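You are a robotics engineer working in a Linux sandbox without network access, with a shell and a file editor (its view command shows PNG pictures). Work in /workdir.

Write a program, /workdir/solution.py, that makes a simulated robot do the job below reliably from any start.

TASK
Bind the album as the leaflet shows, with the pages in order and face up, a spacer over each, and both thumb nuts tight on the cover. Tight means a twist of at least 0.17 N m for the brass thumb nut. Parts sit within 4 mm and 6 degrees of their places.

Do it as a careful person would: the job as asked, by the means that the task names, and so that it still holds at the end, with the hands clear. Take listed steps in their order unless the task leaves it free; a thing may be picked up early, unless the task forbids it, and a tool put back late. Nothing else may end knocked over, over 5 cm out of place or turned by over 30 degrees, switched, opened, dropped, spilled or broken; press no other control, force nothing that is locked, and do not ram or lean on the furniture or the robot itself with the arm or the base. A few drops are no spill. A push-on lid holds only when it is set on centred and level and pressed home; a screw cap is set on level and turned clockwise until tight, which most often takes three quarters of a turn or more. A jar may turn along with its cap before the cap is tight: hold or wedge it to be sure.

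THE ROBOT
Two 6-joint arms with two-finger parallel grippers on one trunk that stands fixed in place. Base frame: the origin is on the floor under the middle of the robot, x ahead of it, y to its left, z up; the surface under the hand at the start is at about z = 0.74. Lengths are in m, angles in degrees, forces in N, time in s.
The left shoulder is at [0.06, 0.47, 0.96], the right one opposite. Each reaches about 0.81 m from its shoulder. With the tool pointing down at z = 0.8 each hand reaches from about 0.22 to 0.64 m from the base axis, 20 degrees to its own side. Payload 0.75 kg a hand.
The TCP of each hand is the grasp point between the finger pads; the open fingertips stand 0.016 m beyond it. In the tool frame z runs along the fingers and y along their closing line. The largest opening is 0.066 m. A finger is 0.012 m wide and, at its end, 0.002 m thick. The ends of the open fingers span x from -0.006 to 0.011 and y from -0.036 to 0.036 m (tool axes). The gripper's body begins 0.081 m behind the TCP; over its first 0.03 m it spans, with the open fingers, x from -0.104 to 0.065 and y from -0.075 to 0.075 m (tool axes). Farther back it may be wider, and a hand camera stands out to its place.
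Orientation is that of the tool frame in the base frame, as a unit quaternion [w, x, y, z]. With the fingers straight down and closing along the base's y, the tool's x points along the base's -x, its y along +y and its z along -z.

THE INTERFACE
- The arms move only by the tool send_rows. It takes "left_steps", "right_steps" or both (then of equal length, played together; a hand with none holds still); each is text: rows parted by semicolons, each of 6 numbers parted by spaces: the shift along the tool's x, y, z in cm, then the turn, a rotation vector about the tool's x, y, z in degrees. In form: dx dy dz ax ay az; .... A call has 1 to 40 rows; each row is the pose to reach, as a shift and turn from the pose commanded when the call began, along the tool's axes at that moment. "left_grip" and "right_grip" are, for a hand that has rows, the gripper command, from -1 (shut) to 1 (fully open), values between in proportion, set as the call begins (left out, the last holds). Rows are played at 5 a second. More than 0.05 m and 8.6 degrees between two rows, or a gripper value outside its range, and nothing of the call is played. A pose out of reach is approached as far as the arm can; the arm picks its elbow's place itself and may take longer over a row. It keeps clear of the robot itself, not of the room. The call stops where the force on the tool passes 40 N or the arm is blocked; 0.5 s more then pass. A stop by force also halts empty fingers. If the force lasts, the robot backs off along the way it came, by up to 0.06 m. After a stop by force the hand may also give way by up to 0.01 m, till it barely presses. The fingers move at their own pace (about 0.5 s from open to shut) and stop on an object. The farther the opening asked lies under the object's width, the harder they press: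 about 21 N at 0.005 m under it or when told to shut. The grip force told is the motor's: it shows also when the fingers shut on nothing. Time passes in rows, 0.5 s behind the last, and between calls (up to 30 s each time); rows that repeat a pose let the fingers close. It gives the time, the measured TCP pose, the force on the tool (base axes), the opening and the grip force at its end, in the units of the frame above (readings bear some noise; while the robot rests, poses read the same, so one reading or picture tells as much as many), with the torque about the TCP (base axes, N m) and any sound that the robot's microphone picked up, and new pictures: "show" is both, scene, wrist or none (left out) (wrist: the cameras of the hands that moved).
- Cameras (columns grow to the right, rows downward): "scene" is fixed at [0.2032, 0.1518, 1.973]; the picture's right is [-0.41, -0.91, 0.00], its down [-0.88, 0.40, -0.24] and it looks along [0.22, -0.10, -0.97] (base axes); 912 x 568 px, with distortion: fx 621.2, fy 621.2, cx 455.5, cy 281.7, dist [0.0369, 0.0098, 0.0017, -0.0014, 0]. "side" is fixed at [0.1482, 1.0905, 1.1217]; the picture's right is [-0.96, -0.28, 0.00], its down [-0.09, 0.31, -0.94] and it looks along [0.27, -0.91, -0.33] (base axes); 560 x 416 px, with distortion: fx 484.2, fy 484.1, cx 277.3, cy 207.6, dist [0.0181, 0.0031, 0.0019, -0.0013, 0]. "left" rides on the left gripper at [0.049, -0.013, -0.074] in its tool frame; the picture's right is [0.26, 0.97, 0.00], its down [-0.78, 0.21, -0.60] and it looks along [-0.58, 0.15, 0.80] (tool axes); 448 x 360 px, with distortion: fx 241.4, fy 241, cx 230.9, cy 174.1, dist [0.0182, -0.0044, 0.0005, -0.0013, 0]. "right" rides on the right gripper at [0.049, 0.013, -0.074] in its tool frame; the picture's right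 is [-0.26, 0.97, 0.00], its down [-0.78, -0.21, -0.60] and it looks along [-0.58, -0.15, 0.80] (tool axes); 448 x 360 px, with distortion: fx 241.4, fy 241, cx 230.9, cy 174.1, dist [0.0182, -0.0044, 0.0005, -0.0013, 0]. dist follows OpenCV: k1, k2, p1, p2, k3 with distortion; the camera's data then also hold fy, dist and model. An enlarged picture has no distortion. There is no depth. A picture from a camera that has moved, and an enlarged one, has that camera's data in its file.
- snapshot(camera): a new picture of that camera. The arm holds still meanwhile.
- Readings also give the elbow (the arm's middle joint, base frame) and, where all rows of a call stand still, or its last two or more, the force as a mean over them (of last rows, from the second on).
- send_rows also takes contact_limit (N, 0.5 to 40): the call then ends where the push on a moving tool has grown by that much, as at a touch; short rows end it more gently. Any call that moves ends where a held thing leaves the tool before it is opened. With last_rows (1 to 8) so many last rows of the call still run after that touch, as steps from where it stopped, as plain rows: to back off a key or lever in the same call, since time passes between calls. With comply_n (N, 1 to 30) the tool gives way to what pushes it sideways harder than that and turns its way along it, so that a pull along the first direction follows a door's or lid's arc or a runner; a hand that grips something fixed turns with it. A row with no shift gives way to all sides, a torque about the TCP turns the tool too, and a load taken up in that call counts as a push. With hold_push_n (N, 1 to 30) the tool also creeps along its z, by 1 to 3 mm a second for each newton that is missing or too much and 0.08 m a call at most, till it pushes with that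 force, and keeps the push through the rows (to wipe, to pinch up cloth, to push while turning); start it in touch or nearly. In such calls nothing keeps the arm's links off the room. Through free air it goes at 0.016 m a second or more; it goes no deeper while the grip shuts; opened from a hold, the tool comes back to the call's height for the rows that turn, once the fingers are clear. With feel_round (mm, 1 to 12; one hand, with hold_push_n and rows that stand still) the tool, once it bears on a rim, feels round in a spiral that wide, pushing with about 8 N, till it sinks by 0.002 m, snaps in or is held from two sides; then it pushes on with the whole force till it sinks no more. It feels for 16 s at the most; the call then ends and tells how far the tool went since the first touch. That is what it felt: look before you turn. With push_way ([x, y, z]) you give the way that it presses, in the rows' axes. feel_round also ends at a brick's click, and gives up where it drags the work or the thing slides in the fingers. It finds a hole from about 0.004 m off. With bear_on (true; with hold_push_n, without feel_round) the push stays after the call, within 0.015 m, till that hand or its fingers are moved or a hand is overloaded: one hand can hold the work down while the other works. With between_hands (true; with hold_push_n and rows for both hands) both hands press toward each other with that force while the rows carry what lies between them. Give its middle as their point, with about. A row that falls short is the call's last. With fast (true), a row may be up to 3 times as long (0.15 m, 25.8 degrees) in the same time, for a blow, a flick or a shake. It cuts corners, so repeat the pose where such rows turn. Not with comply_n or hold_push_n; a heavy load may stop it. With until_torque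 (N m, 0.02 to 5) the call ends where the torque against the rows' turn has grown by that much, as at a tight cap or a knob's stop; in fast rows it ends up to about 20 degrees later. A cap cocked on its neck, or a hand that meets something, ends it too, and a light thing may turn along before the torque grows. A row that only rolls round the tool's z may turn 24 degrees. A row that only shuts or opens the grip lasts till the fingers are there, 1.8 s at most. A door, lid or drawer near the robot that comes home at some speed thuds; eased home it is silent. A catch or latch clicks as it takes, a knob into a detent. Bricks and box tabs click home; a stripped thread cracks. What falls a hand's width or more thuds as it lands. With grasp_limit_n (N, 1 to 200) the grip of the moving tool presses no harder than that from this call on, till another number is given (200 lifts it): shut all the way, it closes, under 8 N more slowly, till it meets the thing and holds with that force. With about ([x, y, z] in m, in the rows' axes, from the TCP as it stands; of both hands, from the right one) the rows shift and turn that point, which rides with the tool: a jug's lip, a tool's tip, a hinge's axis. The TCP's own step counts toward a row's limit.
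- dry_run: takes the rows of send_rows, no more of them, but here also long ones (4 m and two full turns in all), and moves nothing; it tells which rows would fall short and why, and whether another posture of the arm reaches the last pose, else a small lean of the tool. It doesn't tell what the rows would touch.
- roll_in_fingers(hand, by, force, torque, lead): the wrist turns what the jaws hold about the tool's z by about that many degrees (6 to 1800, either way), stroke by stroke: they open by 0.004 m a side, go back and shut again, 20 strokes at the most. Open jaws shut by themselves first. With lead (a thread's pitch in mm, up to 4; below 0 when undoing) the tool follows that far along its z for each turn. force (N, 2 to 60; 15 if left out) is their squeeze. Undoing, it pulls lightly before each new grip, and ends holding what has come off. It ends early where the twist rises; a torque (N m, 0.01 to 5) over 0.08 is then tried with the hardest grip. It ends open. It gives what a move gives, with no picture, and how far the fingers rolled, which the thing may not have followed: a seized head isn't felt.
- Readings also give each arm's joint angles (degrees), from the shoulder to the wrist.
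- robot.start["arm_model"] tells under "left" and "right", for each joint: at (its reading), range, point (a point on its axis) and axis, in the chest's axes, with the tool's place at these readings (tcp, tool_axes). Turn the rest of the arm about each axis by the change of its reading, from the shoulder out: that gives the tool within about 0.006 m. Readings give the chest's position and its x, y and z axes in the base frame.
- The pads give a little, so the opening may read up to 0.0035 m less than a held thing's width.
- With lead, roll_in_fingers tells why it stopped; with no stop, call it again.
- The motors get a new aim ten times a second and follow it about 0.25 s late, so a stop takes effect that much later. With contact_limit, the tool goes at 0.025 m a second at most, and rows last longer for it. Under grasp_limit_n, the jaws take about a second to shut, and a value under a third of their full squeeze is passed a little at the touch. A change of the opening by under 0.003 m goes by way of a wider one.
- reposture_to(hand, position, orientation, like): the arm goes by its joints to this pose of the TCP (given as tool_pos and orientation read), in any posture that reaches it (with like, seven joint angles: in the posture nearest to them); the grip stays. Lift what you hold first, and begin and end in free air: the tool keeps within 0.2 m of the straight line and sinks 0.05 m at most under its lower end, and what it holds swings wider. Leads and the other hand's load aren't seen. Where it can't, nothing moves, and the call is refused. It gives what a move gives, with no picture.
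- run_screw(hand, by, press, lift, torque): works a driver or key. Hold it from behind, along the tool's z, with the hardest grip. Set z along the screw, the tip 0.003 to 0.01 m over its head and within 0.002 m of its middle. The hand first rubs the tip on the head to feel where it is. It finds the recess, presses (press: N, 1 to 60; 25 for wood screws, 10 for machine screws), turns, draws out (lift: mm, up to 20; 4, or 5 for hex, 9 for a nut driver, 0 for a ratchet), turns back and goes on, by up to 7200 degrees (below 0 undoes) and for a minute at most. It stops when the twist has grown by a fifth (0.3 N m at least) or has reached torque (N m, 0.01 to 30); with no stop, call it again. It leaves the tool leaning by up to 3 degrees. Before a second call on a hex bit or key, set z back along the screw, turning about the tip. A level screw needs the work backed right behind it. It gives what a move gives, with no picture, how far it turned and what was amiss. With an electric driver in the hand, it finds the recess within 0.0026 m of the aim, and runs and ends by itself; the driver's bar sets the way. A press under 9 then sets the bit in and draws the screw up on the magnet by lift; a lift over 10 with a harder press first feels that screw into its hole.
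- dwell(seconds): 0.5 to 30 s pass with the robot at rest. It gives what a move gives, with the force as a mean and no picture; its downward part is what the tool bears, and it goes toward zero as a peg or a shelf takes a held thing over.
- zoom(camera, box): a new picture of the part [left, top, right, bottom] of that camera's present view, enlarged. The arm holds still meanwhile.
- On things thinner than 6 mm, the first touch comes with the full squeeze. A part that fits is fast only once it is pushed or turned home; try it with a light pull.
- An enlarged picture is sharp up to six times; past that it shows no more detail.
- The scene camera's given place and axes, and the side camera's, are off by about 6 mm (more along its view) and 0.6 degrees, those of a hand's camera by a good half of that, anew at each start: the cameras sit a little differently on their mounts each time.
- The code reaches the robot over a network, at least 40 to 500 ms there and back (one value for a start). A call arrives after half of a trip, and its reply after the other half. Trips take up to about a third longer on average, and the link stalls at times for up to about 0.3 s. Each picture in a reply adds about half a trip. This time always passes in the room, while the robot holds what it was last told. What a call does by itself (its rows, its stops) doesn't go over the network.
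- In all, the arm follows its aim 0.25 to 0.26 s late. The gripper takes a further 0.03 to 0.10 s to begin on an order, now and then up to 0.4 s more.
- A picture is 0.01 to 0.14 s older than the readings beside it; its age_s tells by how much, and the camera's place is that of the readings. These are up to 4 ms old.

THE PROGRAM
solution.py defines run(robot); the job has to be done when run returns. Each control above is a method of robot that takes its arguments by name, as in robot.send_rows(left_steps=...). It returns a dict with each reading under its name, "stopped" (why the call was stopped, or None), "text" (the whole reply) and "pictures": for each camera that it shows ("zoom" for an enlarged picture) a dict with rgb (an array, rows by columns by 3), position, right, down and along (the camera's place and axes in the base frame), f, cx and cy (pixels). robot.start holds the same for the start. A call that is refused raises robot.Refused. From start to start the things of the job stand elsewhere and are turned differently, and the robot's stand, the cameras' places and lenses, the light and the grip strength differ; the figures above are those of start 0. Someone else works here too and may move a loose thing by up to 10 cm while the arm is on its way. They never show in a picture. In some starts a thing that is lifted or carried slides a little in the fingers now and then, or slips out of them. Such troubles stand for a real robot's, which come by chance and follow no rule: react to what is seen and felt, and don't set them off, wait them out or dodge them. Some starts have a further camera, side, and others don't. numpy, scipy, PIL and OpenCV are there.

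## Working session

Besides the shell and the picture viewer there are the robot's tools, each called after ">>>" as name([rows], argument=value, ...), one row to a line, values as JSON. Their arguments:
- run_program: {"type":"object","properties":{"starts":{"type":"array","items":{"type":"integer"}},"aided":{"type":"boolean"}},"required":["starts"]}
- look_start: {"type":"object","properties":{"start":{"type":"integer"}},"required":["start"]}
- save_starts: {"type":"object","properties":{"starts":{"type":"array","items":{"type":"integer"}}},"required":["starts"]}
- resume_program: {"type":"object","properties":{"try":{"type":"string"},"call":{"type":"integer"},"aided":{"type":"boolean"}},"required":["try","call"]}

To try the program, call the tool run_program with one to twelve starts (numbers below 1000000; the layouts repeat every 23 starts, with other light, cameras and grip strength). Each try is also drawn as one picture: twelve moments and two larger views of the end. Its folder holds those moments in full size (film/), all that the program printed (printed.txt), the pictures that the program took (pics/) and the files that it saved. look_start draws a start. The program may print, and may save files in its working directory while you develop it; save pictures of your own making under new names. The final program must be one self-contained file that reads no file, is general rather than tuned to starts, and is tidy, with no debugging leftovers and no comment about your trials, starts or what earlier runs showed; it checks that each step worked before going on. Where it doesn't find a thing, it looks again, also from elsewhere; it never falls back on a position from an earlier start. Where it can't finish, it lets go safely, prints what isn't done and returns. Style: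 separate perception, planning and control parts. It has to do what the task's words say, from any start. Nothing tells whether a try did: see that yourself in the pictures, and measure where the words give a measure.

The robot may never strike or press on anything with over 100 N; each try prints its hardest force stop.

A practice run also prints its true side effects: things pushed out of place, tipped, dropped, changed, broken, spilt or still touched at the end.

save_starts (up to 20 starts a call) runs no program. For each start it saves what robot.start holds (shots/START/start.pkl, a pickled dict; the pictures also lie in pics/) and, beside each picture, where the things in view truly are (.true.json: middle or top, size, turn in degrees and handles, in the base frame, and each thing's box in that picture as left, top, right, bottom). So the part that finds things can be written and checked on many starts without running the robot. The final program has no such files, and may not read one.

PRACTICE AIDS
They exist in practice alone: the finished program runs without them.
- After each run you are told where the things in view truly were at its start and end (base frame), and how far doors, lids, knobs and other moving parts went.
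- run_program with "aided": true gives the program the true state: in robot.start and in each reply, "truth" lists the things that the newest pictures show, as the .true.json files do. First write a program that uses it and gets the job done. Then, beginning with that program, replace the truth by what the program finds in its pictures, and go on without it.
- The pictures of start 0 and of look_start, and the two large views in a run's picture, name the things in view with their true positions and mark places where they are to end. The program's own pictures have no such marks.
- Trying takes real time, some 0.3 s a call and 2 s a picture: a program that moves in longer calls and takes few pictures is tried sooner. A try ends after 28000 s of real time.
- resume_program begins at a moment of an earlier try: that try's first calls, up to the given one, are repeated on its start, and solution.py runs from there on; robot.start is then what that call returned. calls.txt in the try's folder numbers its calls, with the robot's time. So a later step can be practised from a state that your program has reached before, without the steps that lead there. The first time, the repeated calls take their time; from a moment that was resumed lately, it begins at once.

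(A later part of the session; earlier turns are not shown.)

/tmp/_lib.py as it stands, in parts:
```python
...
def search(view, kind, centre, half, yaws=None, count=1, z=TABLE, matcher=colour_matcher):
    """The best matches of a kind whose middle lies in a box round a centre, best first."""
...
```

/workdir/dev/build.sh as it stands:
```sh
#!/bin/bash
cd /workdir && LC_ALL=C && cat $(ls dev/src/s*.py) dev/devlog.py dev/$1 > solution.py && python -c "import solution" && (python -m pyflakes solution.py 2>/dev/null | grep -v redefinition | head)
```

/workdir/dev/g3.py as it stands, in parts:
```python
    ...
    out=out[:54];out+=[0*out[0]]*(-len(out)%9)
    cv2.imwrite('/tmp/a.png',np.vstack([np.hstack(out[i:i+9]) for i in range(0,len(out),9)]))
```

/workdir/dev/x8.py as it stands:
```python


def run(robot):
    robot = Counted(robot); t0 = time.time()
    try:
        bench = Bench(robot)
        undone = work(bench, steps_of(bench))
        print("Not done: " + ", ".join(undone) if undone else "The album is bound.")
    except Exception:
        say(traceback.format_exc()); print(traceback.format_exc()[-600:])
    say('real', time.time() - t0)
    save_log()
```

>>> run_program(starts=[101,102,103,104,105,106,107,108,109,110])

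```text
start 101: the program ran to its end; ended at 1841 s after 669 calls; force stops 0; side effects: none; picture: runs/046_start101/film.png
truly, at the start (base frame, m): album back middle [0.535, 0.029, 0.777], turned 7.0 degrees; orange album page middle [0.399, 0.228, 0.745], turned -89.0 degrees; album spacer middle [0.683, -0.123, 0.744], turned 139.0 degrees; green album page middle [0.406, -0.178, 0.745], turned -179.0 degrees; album spacer middle [0.631, -0.476, 0.744], turned 133.0 degrees; purple album page middle [0.602, 0.459, 0.745], turned -134.0 degrees; album spacer middle [0.685, -0.205, 0.744], turned -92.0 degrees; yellow album page middle [0.417, 0.422, 0.745], turned -102.0 degrees; album spacer middle [0.604, -0.273, 0.744], turned -111.0 degrees; pink album page middle [0.609, 0.244, 0.745], turned -115.0 degrees; album spacer middle [0.743, -0.384, 0.744], turned -110.0 degrees; album cover middle [0.403, -0.358, 0.747], turned -91.0 degrees; brass thumb nut middle [0.359, -0.049, 0.746], turned 4.0 degrees; brass thumb nut middle [0.38, 0.018, 0.746], turned 130.0 degrees
truly, at the end (base frame, m): album back middle [0.382, -0.274, 0.777], turned -85.0 degrees; orange album page middle [0.383, -0.28, 0.75], turned -85.0 degrees; album spacer middle [0.376, -0.213, 0.795], turned -85.0 degrees; green album page middle [0.383, -0.28, 0.761], turned -85.0 degrees; album spacer middle [0.376, -0.213, 0.751], turned 95.0 degrees; purple album page middle [0.382, -0.281, 0.772], turned -85.0 degrees; album spacer middle [0.377, -0.213, 0.773], turned 95.0 degrees; yellow album page middle [0.382, -0.281, 0.783], turned -85.0 degrees; album spacer middle [0.377, -0.213, 0.762], turned 95.0 degrees; pink album page middle [0.382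, -0.281, 0.794], turned -85.0 degrees; album spacer middle [0.377, -0.213, 0.784], turned 95.0 degrees; album cover middle [0.381, -0.274, 0.807], turned -85.0 degrees; brass thumb nut middle [0.345, -0.216, 0.811], turned 168.0 degrees; brass thumb nut middle [0.408, -0.21, 0.811], turned -12.0 degrees
While checking a nut: the nut is not on its post
The album is bound.

start 102: the program ran to its end; ended at 1574 s after 657 calls; force stops 0; side effects: none; picture: runs/046_start102/film.png
truly, at the start (base frame, m): album back middle [0.566, 0.019, 0.777], turned 3.0 degrees; orange album page middle [0.384, 0.191, 0.745], turned -81.0 degrees; album spacer middle [0.632, -0.159, 0.744], turned 178.0 degrees; green album page middle [0.346, -0.172, 0.745], turned -97.0 degrees; album spacer middle [0.536, -0.32, 0.744], turned -92.0 degrees; purple album page middle [0.582, 0.501, 0.745], turned -48.0 degrees; album spacer middle [0.405, 0.033, 0.744], turned 146.0 degrees; yellow album page middle [0.363, 0.453, 0.745], turned -77.0 degrees; album spacer middle [0.559, -0.441, 0.744], turned -92.0 degrees; pink album page middle [0.567, 0.201, 0.745], turned 15.0 degrees; album spacer middle [0.565, -0.137, 0.744], turned 165.0 degrees; album cover middle [0.341, -0.374, 0.747], turned -92.0 degrees; brass thumb nut middle [0.499, -0.121, 0.746], turned -175.0 degrees; brass thumb nut middle [0.336, -0.056, 0.746], turned -177.0 degrees
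truly, at the end (base frame, m): album back middle [0.493, -0.304, 0.777], turned -65.0 degrees; orange album page middle [0.497, -0.309, 0.75], turned -65.0 degrees; album spacer middle [0.467, -0.247, 0.795], turned 114.0 degrees; green album page middle [0.495, -0.31, 0.761], turned -66.0 degrees; album spacer middle [0.467, -0.248, 0.762], turned 115.0 degrees; purple album page middle [0.495, -0.309, 0.772], turned -66.0 degrees; album spacer middle [0.467, -0.247, 0.751], turned -65.0 degrees; yellow album page middle [0.495, -0.309, 0.783], turned -66.0 degrees; album spacer middle [0.466, -0.248, 0.773], turned 114.0 degrees; pink album page middle [0.496, -0.31, 0.794], turned -65.0 degrees; album spacer middle [0.467, -0.248, 0.784], turned -65.0 degrees; album cover middle [0.493, -0.304, 0.807], turned -65.0 degrees; brass thumb nut middle [0.496, -0.234, 0.811], turned 154.0 degrees; brass thumb nut middle [0.438, -0.261, 0.811], turned 173.0 degrees
The album is bound.

start 103: the program ran to its end; ended at 1899 s after 694 calls; force stops 0; side effects: none; picture: runs/046_start103/film.png
truly, at the start (base frame, m): album back middle [0.526, 0.157, 0.777], turned 140.0 degrees; orange album page middle [0.369, 0.358, 0.745], turned -83.0 degrees; album spacer middle [0.492, -0.012, 0.744], turned -12.0 degrees; green album page middle [0.344, -0.07, 0.745], turned -87.0 degrees; album spacer middle [0.626, -0.28, 0.744], turned 91.0 degrees; purple album page middle [0.562, 0.593, 0.745], turned 133.0 degrees; album spacer middle [0.555, -0.1, 0.744], turned 94.0 degrees; yellow album page middle [0.347, 0.62, 0.745], turned 77.0 degrees; album spacer middle [0.59, -0.168, 0.744], turned -74.0 degrees; pink album page middle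 [0.588, 0.368, 0.745], turned 143.0 degrees; album spacer middle [0.499, -0.254, 0.744], turned -99.0 degrees; album cover middle [0.365, -0.298, 0.747], turned 96.0 degrees; brass thumb nut middle [0.304, 0.231, 0.746], turned 35.0 degrees; brass thumb nut middle [0.39, 0.112, 0.746], turned 104.0 degrees
truly, at the end (base frame, m): album back middle [0.341, -0.243, 0.777], turned -91.0 degrees; orange album page middle [0.342, -0.25, 0.75], turned -91.0 degrees; album spacer middle [0.342, -0.181, 0.773], turned 89.0 degrees; green album page middle [0.34, -0.25, 0.761], turned -91.0 degrees; album spacer middle [0.342, -0.182, 0.762], turned -91.0 degrees; purple album page middle [0.34, -0.25, 0.772], turned -91.0 degrees; album spacer middle [0.342, -0.181, 0.784], turned -92.0 degrees; yellow album page middle [0.34, -0.25, 0.783], turned -91.0 degrees; album spacer middle [0.343, -0.181, 0.795], turned 89.0 degrees; pink album page middle [0.34, -0.25, 0.794], turned -92.0 degrees; album spacer middle [0.342, -0.181, 0.751], turned 89.0 degrees; album cover middle [0.34, -0.243, 0.807], turned -92.0 degrees; brass thumb nut middle [0.374, -0.182, 0.811], turned -38.0 degrees; brass thumb nut middle [0.31, -0.18, 0.811], turned 20.0 degrees
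The album is bound.

start 104: the program ran to its end; ended at 1514 s after 656 calls; force stops 0; side effects: none; picture: runs/046_start104/film.png
truly, at the start (base frame, m): album back middle [0.492, -0.018, 0.777], turned -91.0 degrees; orange album page middle [0.36, 0.201, 0.745], turned -2.0 degrees; album spacer middle [0.349, 0.041, 0.744], turned -97.0 degrees; green album page middle [0.369, -0.262, 0.745], turned -105.0 degrees; album spacer middle [0.613, -0.261, 0.744], turned -108.0 degrees; purple album page middle [0.613, 0.384, 0.745], turned -133.0 degrees; album spacer middle [0.618, -0.407, 0.744], turned -118.0 degrees; yellow album page middle [0.375, 0.384, 0.745], turned -90.0 degrees; album spacer middle [0.519, -0.19, 0.744], turned 93.0 degrees; pink album page middle [0.535, 0.173, 0.745], turned -96.0 degrees; album spacer middle [0.513, -0.544, 0.744], turned 174.0 degrees; album cover middle [0.37, -0.541, 0.747], turned -107.0 degrees; brass thumb nut middle [0.39, -0.045, 0.746], turned -147.0 degrees; brass thumb nut middle [0.311, 0.096, 0.746], turned -170.0 degrees
truly, at the end (base frame, m): album back middle [0.381, -0.266, 0.777], turned -52.0 degrees; orange album page middle [0.386, -0.27, 0.75], turned -51.0 degrees; album spacer middle [0.342, -0.217, 0.795], turned 128.0 degrees; green album page middle [0.384, -0.271, 0.761], turned -52.0 degrees; album spacer middle [0.342, -0.217, 0.784], turned 129.0 degrees; purple album page middle [0.385, -0.271, 0.772], turned -51.0 degrees; album spacer middle [0.343, -0.217, 0.773], turned 129.0 degrees; yellow album page middle [0.385, -0.27, 0.783], turned -51.0 degrees; album spacer middle [0.342, -0.217, 0.762], turned -51.0 degrees; pink album page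 middle [0.385, -0.27, 0.794], turned -51.0 degrees; album spacer middle [0.343, -0.217, 0.751], turned -51.0 degrees; album cover middle [0.38, -0.266, 0.807], turned -52.0 degrees; brass thumb nut middle [0.317, -0.237, 0.811], turned 161.0 degrees; brass thumb nut middle [0.367, -0.197, 0.811], turned 168.0 degrees
The album is bound.

start 105: the program ran to its end; ended at 1862 s after 759 calls; force stops 0; side effects: none; picture: runs/046_start105/film.png
truly, at the start (base frame, m): album back middle [0.426, 0.175, 0.777], turned -78.0 degrees; orange album page middle [0.299, 0.373, 0.745], turned -83.0 degrees; album spacer middle [0.58, -0.107, 0.744], turned -105.0 degrees; green album page middle [0.321, -0.018, 0.745], turned -89.0 degrees; album spacer middle [0.546, -0.046, 0.744], turned -93.0 degrees; purple album page middle [0.48, 0.599, 0.745], turned 90.0 degrees; album spacer middle [0.231, 0.012, 0.744], turned 178.0 degrees; yellow album page middle [0.297, 0.59, 0.745], turned -92.0 degrees; album spacer middle [0.586, 0.093, 0.744], turned -93.0 degrees; pink album page middle [0.475, 0.379, 0.745], turned 20.0 degrees; album spacer middle [0.462, -0.249, 0.744], turned 10.0 degrees; album cover middle [0.3, -0.341, 0.747], turned -79.0 degrees; brass thumb nut middle [0.578, 0.208, 0.746], turned -54.0 degrees; brass thumb nut middle [0.262, 0.135, 0.746], turned 60.0 degrees
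truly, at the end (base frame, m): album back middle [0.442, -0.277, 0.777], turned -78.0 degrees; orange album page middle [0.444, -0.283, 0.75], turned -77.0 degrees; album spacer middle [0.429, -0.216, 0.773], turned 102.0 degrees; green album page middle [0.444, -0.283, 0.761], turned -78.0 degrees; album spacer middle [0.43, -0.217, 0.784], turned 102.0 degrees; purple album page middle [0.443, -0.283, 0.772], turned -78.0 degrees; album spacer middle [0.429, -0.217, 0.762], turned 102.0 degrees; yellow album page middle [0.443, -0.284, 0.783], turned -78.0 degrees; album spacer middle [0.429, -0.216, 0.795], turned 102.0 degrees; pink album page middle [0.443, -0.283, 0.794], turned -78.0 degrees; album spacer middle [0.43, -0.216, 0.751], turned 102.0 degrees; album cover middle [0.442, -0.277, 0.807], turned -78.0 degrees; brass thumb nut middle [0.46, -0.21, 0.811], turned -112.0 degrees; brass thumb nut middle [0.398, -0.223, 0.811], turned 32.0 degrees
While threading the spacer: the right arm was stopped in row 12 (right hand): the held thing left the tool; the commanded pose is now the measured one
While threading the cover: the right arm was stopped in row 8 (right hand): the held thing left the tool; the commanded pose is now the measured one
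The album is bound.

start 106: the program ran to its end; ended at 1499 s after 612 calls; force stops 0; side effects: none; picture: runs/046_start106/film.png
truly, at the start (base frame, m): album back middle [0.48, -0.039, 0.777], turned 89.0 degrees; orange album page middle [0.361, 0.153, 0.745], turned -104.0 degrees; album spacer middle [0.483, -0.199, 0.744], turned 177.0 degrees; green album page middle [0.39, -0.266, 0.745], turned -84.0 degrees; album spacer middle [0.629, -0.064, 0.744], turned -21.0 degrees; purple album page middle [0.679, 0.396, 0.745], turned 115.0 degrees; album spacer middle [0.632, -0.193, 0.744], turned 114.0 degrees; yellow album page middle [0.398, 0.365, 0.745], turned -79.0 degrees; album spacer middle [0.543, -0.354, 0.744], turned -123.0 degrees; pink album page middle [0.522, 0.171, 0.745], turned 85.0 degrees; album spacer middle [0.667, -0.446, 0.744], turned 80.0 degrees; album cover middle [0.387, -0.485, 0.747], turned -9.0 degrees; brass thumb nut middle [0.312, 0.015, 0.746], turned 165.0 degrees; brass thumb nut middle [0.309, -0.032, 0.746], turned -1.0 degrees
truly, at the end (base frame, m): album back middle [0.368, -0.261, 0.777], turned -88.0 degrees; orange album page middle [0.369, -0.268, 0.75], turned -87.0 degrees; album spacer middle [0.365, -0.2, 0.751], turned 93.0 degrees; green album page middle [0.367, -0.268, 0.761], turned -88.0 degrees; album spacer middle [0.365, -0.199, 0.795], turned -87.0 degrees; purple album page middle [0.368, -0.268, 0.772], turned -88.0 degrees; album spacer middle [0.366, -0.199, 0.784], turned -88.0 degrees; yellow album page middle [0.368, -0.268, 0.783], turned -88.0 degrees; album spacer middle [0.365, -0.2, 0.762], turned 93.0 degrees; pink album page middle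 [0.368, -0.268, 0.794], turned -88.0 degrees; album spacer middle [0.365, -0.199, 0.773], turned -88.0 degrees; album cover middle [0.368, -0.261, 0.807], turned -88.0 degrees; brass thumb nut middle [0.397, -0.198, 0.811], turned 82.0 degrees; brass thumb nut middle [0.333, -0.201, 0.811], turned -71.0 degrees
The album is bound.

start 107: the program ran to its end; ended at 1713 s after 704 calls; force stops 0; side effects: none; picture: runs/046_start107/film.png
truly, at the start (base frame, m): album back middle [0.49, 0.082, 0.777], turned -85.0 degrees; orange album page middle [0.429, 0.304, 0.745], turned 87.0 degrees; album spacer middle [0.625, 0.069, 0.744], turned 160.0 degrees; green album page middle [0.356, -0.095, 0.745], turned 164.0 degrees; album spacer middle [0.518, -0.127, 0.744], turned -61.0 degrees; purple album page middle [0.59, 0.532, 0.745], turned -102.0 degrees; album spacer middle [0.632, -0.141, 0.744], turned 32.0 degrees; yellow album page middle [0.363, 0.503, 0.745], turned -84.0 degrees; album spacer middle [0.564, -0.359, 0.744], turned -89.0 degrees; pink album page middle [0.599, 0.328, 0.745], turned -176.0 degrees; album spacer middle [0.552, -0.292, 0.744], turned -76.0 degrees; album cover middle [0.366, -0.32, 0.747], turned -77.0 degrees; brass thumb nut middle [0.595, -0.027, 0.746], turned -153.0 degrees; brass thumb nut middle [0.619, 0.191, 0.746], turned -113.0 degrees
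truly, at the end (base frame, m): album back middle [0.513, -0.263, 0.777], turned -54.0 degrees; orange album page middle [0.517, -0.267, 0.75], turned -54.0 degrees; album spacer middle [0.476, -0.213, 0.795], turned 126.0 degrees; green album page middle [0.516, -0.269, 0.761], turned -54.0 degrees; album spacer middle [0.476, -0.212, 0.773], turned 126.0 degrees; purple album page middle [0.516, -0.267, 0.772], turned -54.0 degrees; album spacer middle [0.477, -0.212, 0.784], turned -54.0 degrees; yellow album page middle [0.517, -0.267, 0.783], turned -54.0 degrees; album spacer middle [0.476, -0.212, 0.751], turned 127.0 degrees; pink album page middle [0.517, -0.267, 0.794], turned -54.0 degrees; album spacer middle [0.476, -0.212, 0.762], turned 126.0 degrees; album cover middle [0.513, -0.262, 0.807], turned -54.0 degrees; brass thumb nut middle [0.45, -0.231, 0.811], turned -159.0 degrees; brass thumb nut middle [0.502, -0.194, 0.811], turned -126.0 degrees
While threading the spacer: the fingers missed the spacer
While fastening a nut: the right arm was stopped in row 8 (right hand): the held thing left the tool; the commanded pose is now the measured one
The album is bound.

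start 108: the program ran to its end; ended at 1454 s after 630 calls; force stops 0; side effects: none; picture: runs/046_start108/film.png
truly, at the start (base frame, m): album back middle [0.492, 0.068, 0.777], turned -177.0 degrees; orange album page middle [0.349, 0.315, 0.745], turned -94.0 degrees; album spacer middle [0.47, 0.173, 0.744], turned 108.0 degrees; green album page middle [0.353, -0.094, 0.745], turned -92.0 degrees; album spacer middle [0.353, 0.072, 0.744], turned -13.0 degrees; purple album page middle [0.496, 0.459, 0.745], turned 94.0 degrees; album spacer middle [0.64, -0.09, 0.744], turned -116.0 degrees; yellow album page middle [0.303, 0.521, 0.745], turned -88.0 degrees; album spacer middle [0.576, -0.195, 0.744], turned 139.0 degrees; pink album page middle [0.52, 0.286, 0.745], turned -167.0 degrees; album spacer middle [0.502, -0.325, 0.744], turned -109.0 degrees; album cover middle [0.308, -0.289, 0.747], turned -90.0 degrees; brass thumb nut middle [0.367, 0.189, 0.746], turned 4.0 degrees; brass thumb nut middle [0.272, 0.061, 0.746], turned -3.0 degrees; album leaflet middle [0.74, 0.185, 0.873], turned -85.0 degrees
truly, at the end (base frame, m): album back middle [0.439, -0.283, 0.777], turned -81.0 degrees; orange album page middle [0.44, -0.289, 0.75], turned -81.0 degrees; album spacer middle [0.429, -0.221, 0.795], turned -81.0 degrees; green album page middle [0.44, -0.289, 0.761], turned -81.0 degrees; album spacer middle [0.43, -0.221, 0.773], turned 99.0 degrees; purple album page middle [0.44, -0.288, 0.772], turned -81.0 degrees; album spacer middle [0.43, -0.221, 0.784], turned 99.0 degrees; yellow album page middle [0.44, -0.289, 0.783], turned -81.0 degrees; album spacer middle [0.43, -0.221, 0.751], turned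 -80.0 degrees; pink album page middle [0.44, -0.289, 0.794], turned -81.0 degrees; album spacer middle [0.43, -0.222, 0.762], turned -81.0 degrees; album cover middle [0.439, -0.282, 0.807], turned -81.0 degrees; brass thumb nut middle [0.461, -0.216, 0.811], turned -68.0 degrees; brass thumb nut middle [0.398, -0.226, 0.811], turned -26.0 degrees
The album is bound.

start 109: the program ran to its end; ended at 1656 s after 700 calls; force stops 0; side effects: none; picture: runs/046_start109/film.png
truly, at the start (base frame, m): album back middle [0.558, 0.073, 0.777], turned -106.0 degrees; orange album page middle [0.304, 0.219, 0.745], turned -87.0 degrees; album spacer middle [0.6, -0.329, 0.744], turned 104.0 degrees; green album page middle [0.308, -0.149, 0.745], turned -90.0 degrees; album spacer middle [0.626, -0.087, 0.744], turned 41.0 degrees; purple album page middle [0.554, 0.469, 0.745], turned 148.0 degrees; album spacer middle [0.439, -0.103, 0.744], turned 104.0 degrees; yellow album page middle [0.291, 0.47, 0.745], turned -94.0 degrees; album spacer middle [0.42, 0.129, 0.744], turned -27.0 degrees; pink album page middle [0.551, 0.274, 0.745], turned -3.0 degrees; album spacer middle [0.551, -0.191, 0.744], turned 78.0 degrees; album cover middle [0.338, -0.34, 0.747], turned -100.0 degrees; brass thumb nut middle [0.278, 0.044, 0.746], turned 136.0 degrees; brass thumb nut middle [0.41, 0.288, 0.746], turned -89.0 degrees
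truly, at the end (base frame, m): album back middle [0.305, -0.214, 0.777], turned -93.0 degrees; orange album page middle [0.305, -0.221, 0.75], turned -93.0 degrees; album spacer middle [0.308, -0.153, 0.762], turned -93.0 degrees; green album page middle [0.305, -0.221, 0.761], turned -93.0 degrees; album spacer middle [0.307, -0.152, 0.784], turned -93.0 degrees; purple album page middle [0.305, -0.221, 0.772], turned -92.0 degrees; album spacer middle [0.308, -0.152, 0.773], turned -93.0 degrees; yellow album page middle [0.305, -0.22, 0.783], turned -93.0 degrees; album spacer middle [0.308, -0.152, 0.795], turned 87.0 degrees; pink album page middle [0.305, -0.221, 0.794], turned -93.0 degrees; album spacer middle [0.308, -0.152, 0.751], turned -93.0 degrees; album cover middle [0.304, -0.214, 0.807], turned -93.0 degrees; brass thumb nut middle [0.276, -0.151, 0.811], turned -5.0 degrees; brass thumb nut middle [0.34, -0.154, 0.811], turned 180.0 degrees
While threading the spacer: the right arm was stopped in row 3 (right hand): the held thing left the tool; the commanded pose is now the measured one
The album is bound.

start 110: the program ran to its end; ended at 1363 s after 585 calls; force stops 0; side effects: none; picture: runs/046_start110/film.png
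truly, at the start (base frame, m): album back middle [0.459, -0.017, 0.777], turned -91.0 degrees; orange album page middle [0.376, 0.169, 0.745], turned -96.0 degrees; album spacer middle [0.534, -0.151, 0.744], turned -91.0 degrees; green album page middle [0.348, -0.235, 0.745], turned -95.0 degrees; album spacer middle [0.601, -0.493, 0.744], turned -100.0 degrees; purple album page middle [0.672, 0.403, 0.745], turned -22.0 degrees; album spacer middle [0.727, -0.243, 0.744], turned -179.0 degrees; yellow album page middle [0.351, 0.369, 0.745], turned 76.0 degrees; album spacer middle [0.547, -0.39, 0.744], turned -80.0 degrees; pink album page middle [0.526, 0.215, 0.745], turned -102.0 degrees; album spacer middle [0.583, -0.292, 0.744], turned 60.0 degrees; album cover middle [0.358, -0.457, 0.747], turned 102.0 degrees; brass thumb nut middle [0.299, -0.071, 0.746], turned 11.0 degrees; brass thumb nut middle [0.49, -0.225, 0.746], turned -144.0 degrees
truly, at the end (base frame, m): album back middle [0.38, -0.246, 0.777], turned -79.0 degrees; orange album page middle [0.382, -0.252, 0.75], turned -79.0 degrees; album spacer middle [0.368, -0.185, 0.784], turned 101.0 degrees; green album page middle [0.38, -0.252, 0.761], turned -80.0 degrees; album spacer middle [0.369, -0.185, 0.762], turned 101.0 degrees; purple album page middle [0.38, -0.252, 0.772], turned -80.0 degrees; album spacer middle [0.369, -0.185, 0.795], turned 101.0 degrees; yellow album page middle [0.381, -0.252, 0.783], turned -79.0 degrees; album spacer middle [0.368, -0.185, 0.751], turned 101.0 degrees; pink album page middle [0.381, -0.252, 0.794], turned -79.0 degrees; album spacer middle [0.368, -0.185, 0.773], turned -79.0 degrees; album cover middle [0.38, -0.245, 0.807], turned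 -80.0 degrees; brass thumb nut middle [0.337, -0.191, 0.811], turned 6.0 degrees; brass thumb nut middle [0.4, -0.179, 0.811], turned 160.0 degrees
The album is bound.
```

View /workdir/runs/046_start108/film.png

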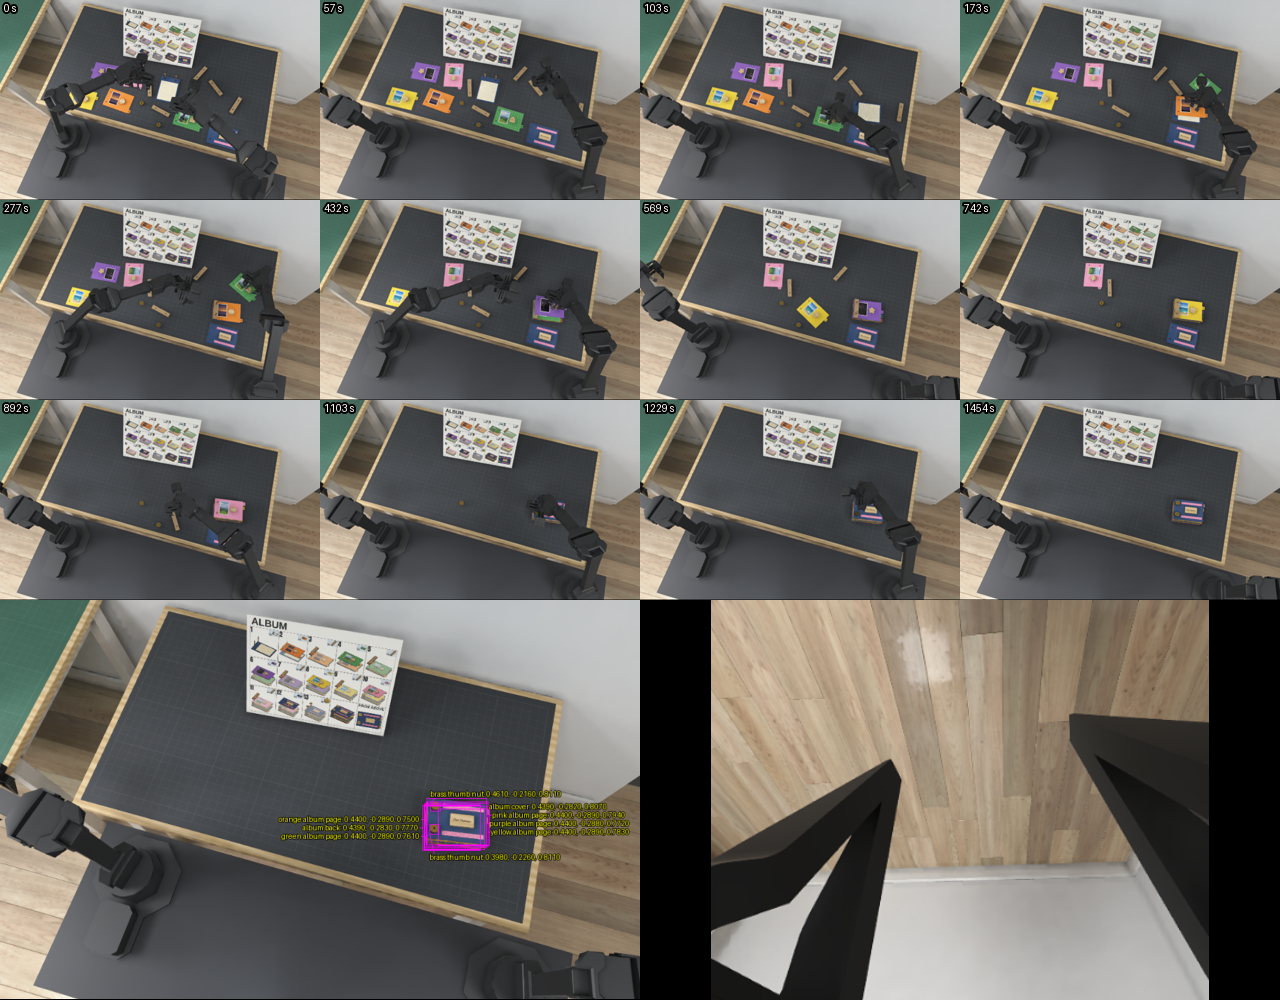

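```bash
cd /workdir; ls runs/046_start108 runs/046_start108/film; ls runs/046_start108/pics | head -8; ls runs/046_start108/pics | wc -l; df -h /workdir | tail -1; du -sh runs
```

```text
runs/046_start108:
calls.txt
film
film.png
pics
printed.txt
solution.py

runs/046_start108/film:
00_0s.png
01_57s.png
02_103s.png
03_173s.png
04_277s.png
05_432s.png
06_569s.png
07_742s.png
08_892s.png
09_1103s.png
10_1229s.png
11_1454s.png
000_left.json
000_left.png
000_right.json
000_right.png
000_scene.json
000_scene.png
000_side.json
000_side.png
440
/dev/vda        252G   12G   70G  15% /
11G	runs
```

```bash
cd /workdir; python - <<'EOF'
import cv2,glob,numpy as np,re
seen={}
for f in sorted(glob.glob('runs/04[0-6]_start*/film/11_*.png')+glob.glob('runs/03[6-9]_start*/film/11_*.png'),reverse=True):
    s=int(re.search(r'start(\d+)',f)[1]);seen.setdefault(s%23,(s,f))
out=[]
for k in sorted(seen):
    s,f=seen[k];im=cv2.imread(f);g=im.astype(int)
    m=((g.min(2)>150)&(np.ptp(g,axis=2)<45)).astype(np.uint8);m=cv2.morphologyEx(m,cv2.MORPH_OPEN,np.ones((2,2)))
    dark=cv2.GaussianBlur(cv2.cvtColor(im,6).astype(np.float32),(0,0),1.0);e=np.hypot(*np.gradient(dark));e=cv2.blur(np.minimum(e,12)*(cv2.blur(dark,(9,9))>120),(110,70))
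    y,x=np.unravel_index(e[:im.shape[0]//2].argmax(),e[:im.shape[0]//2].shape)
    w=im.shape[1]*0.3;c=cv2.getRectSubPix(im,(int(w),int(w*.7)),(float(x),float(y)));c=cv2.resize(c,(260,182));cv2.putText(c,str(s),(3,178),0,.6,(0,255,255),2);out.append(c)
print(len(out),im.shape)
out+=[0*out[0]]*(-len(out)%5)
cv2.imwrite('/tmp/a.png',np.vstack([np.hstack(out[i:i+5]) for i in range(0,len(out),5)]))
EOF
```

```text
23 (400, 640, 3)
```

View /tmp/a.png

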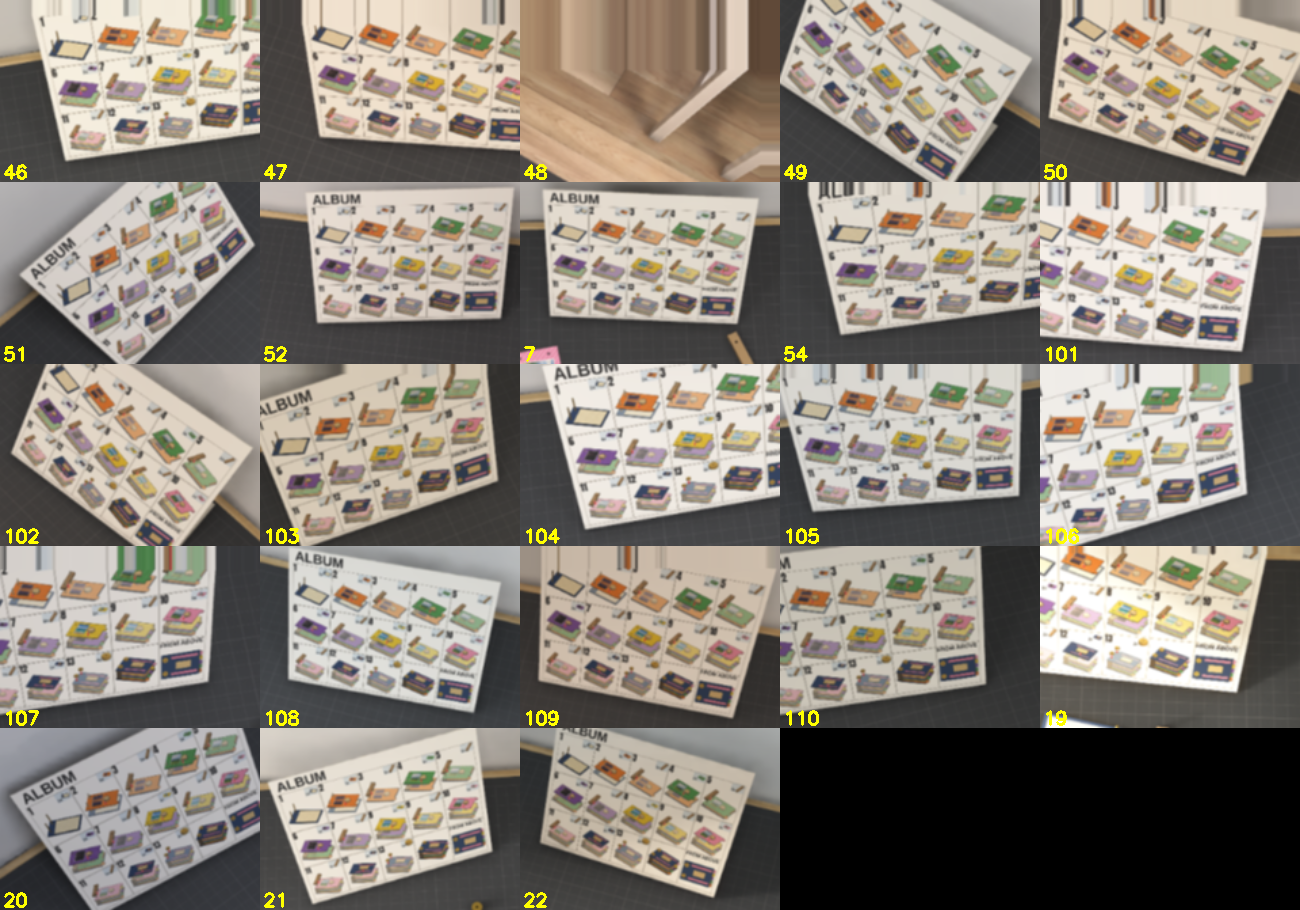

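```bash
cd /workdir; dev/build.sh x8.py
```

```text
(no output)
```

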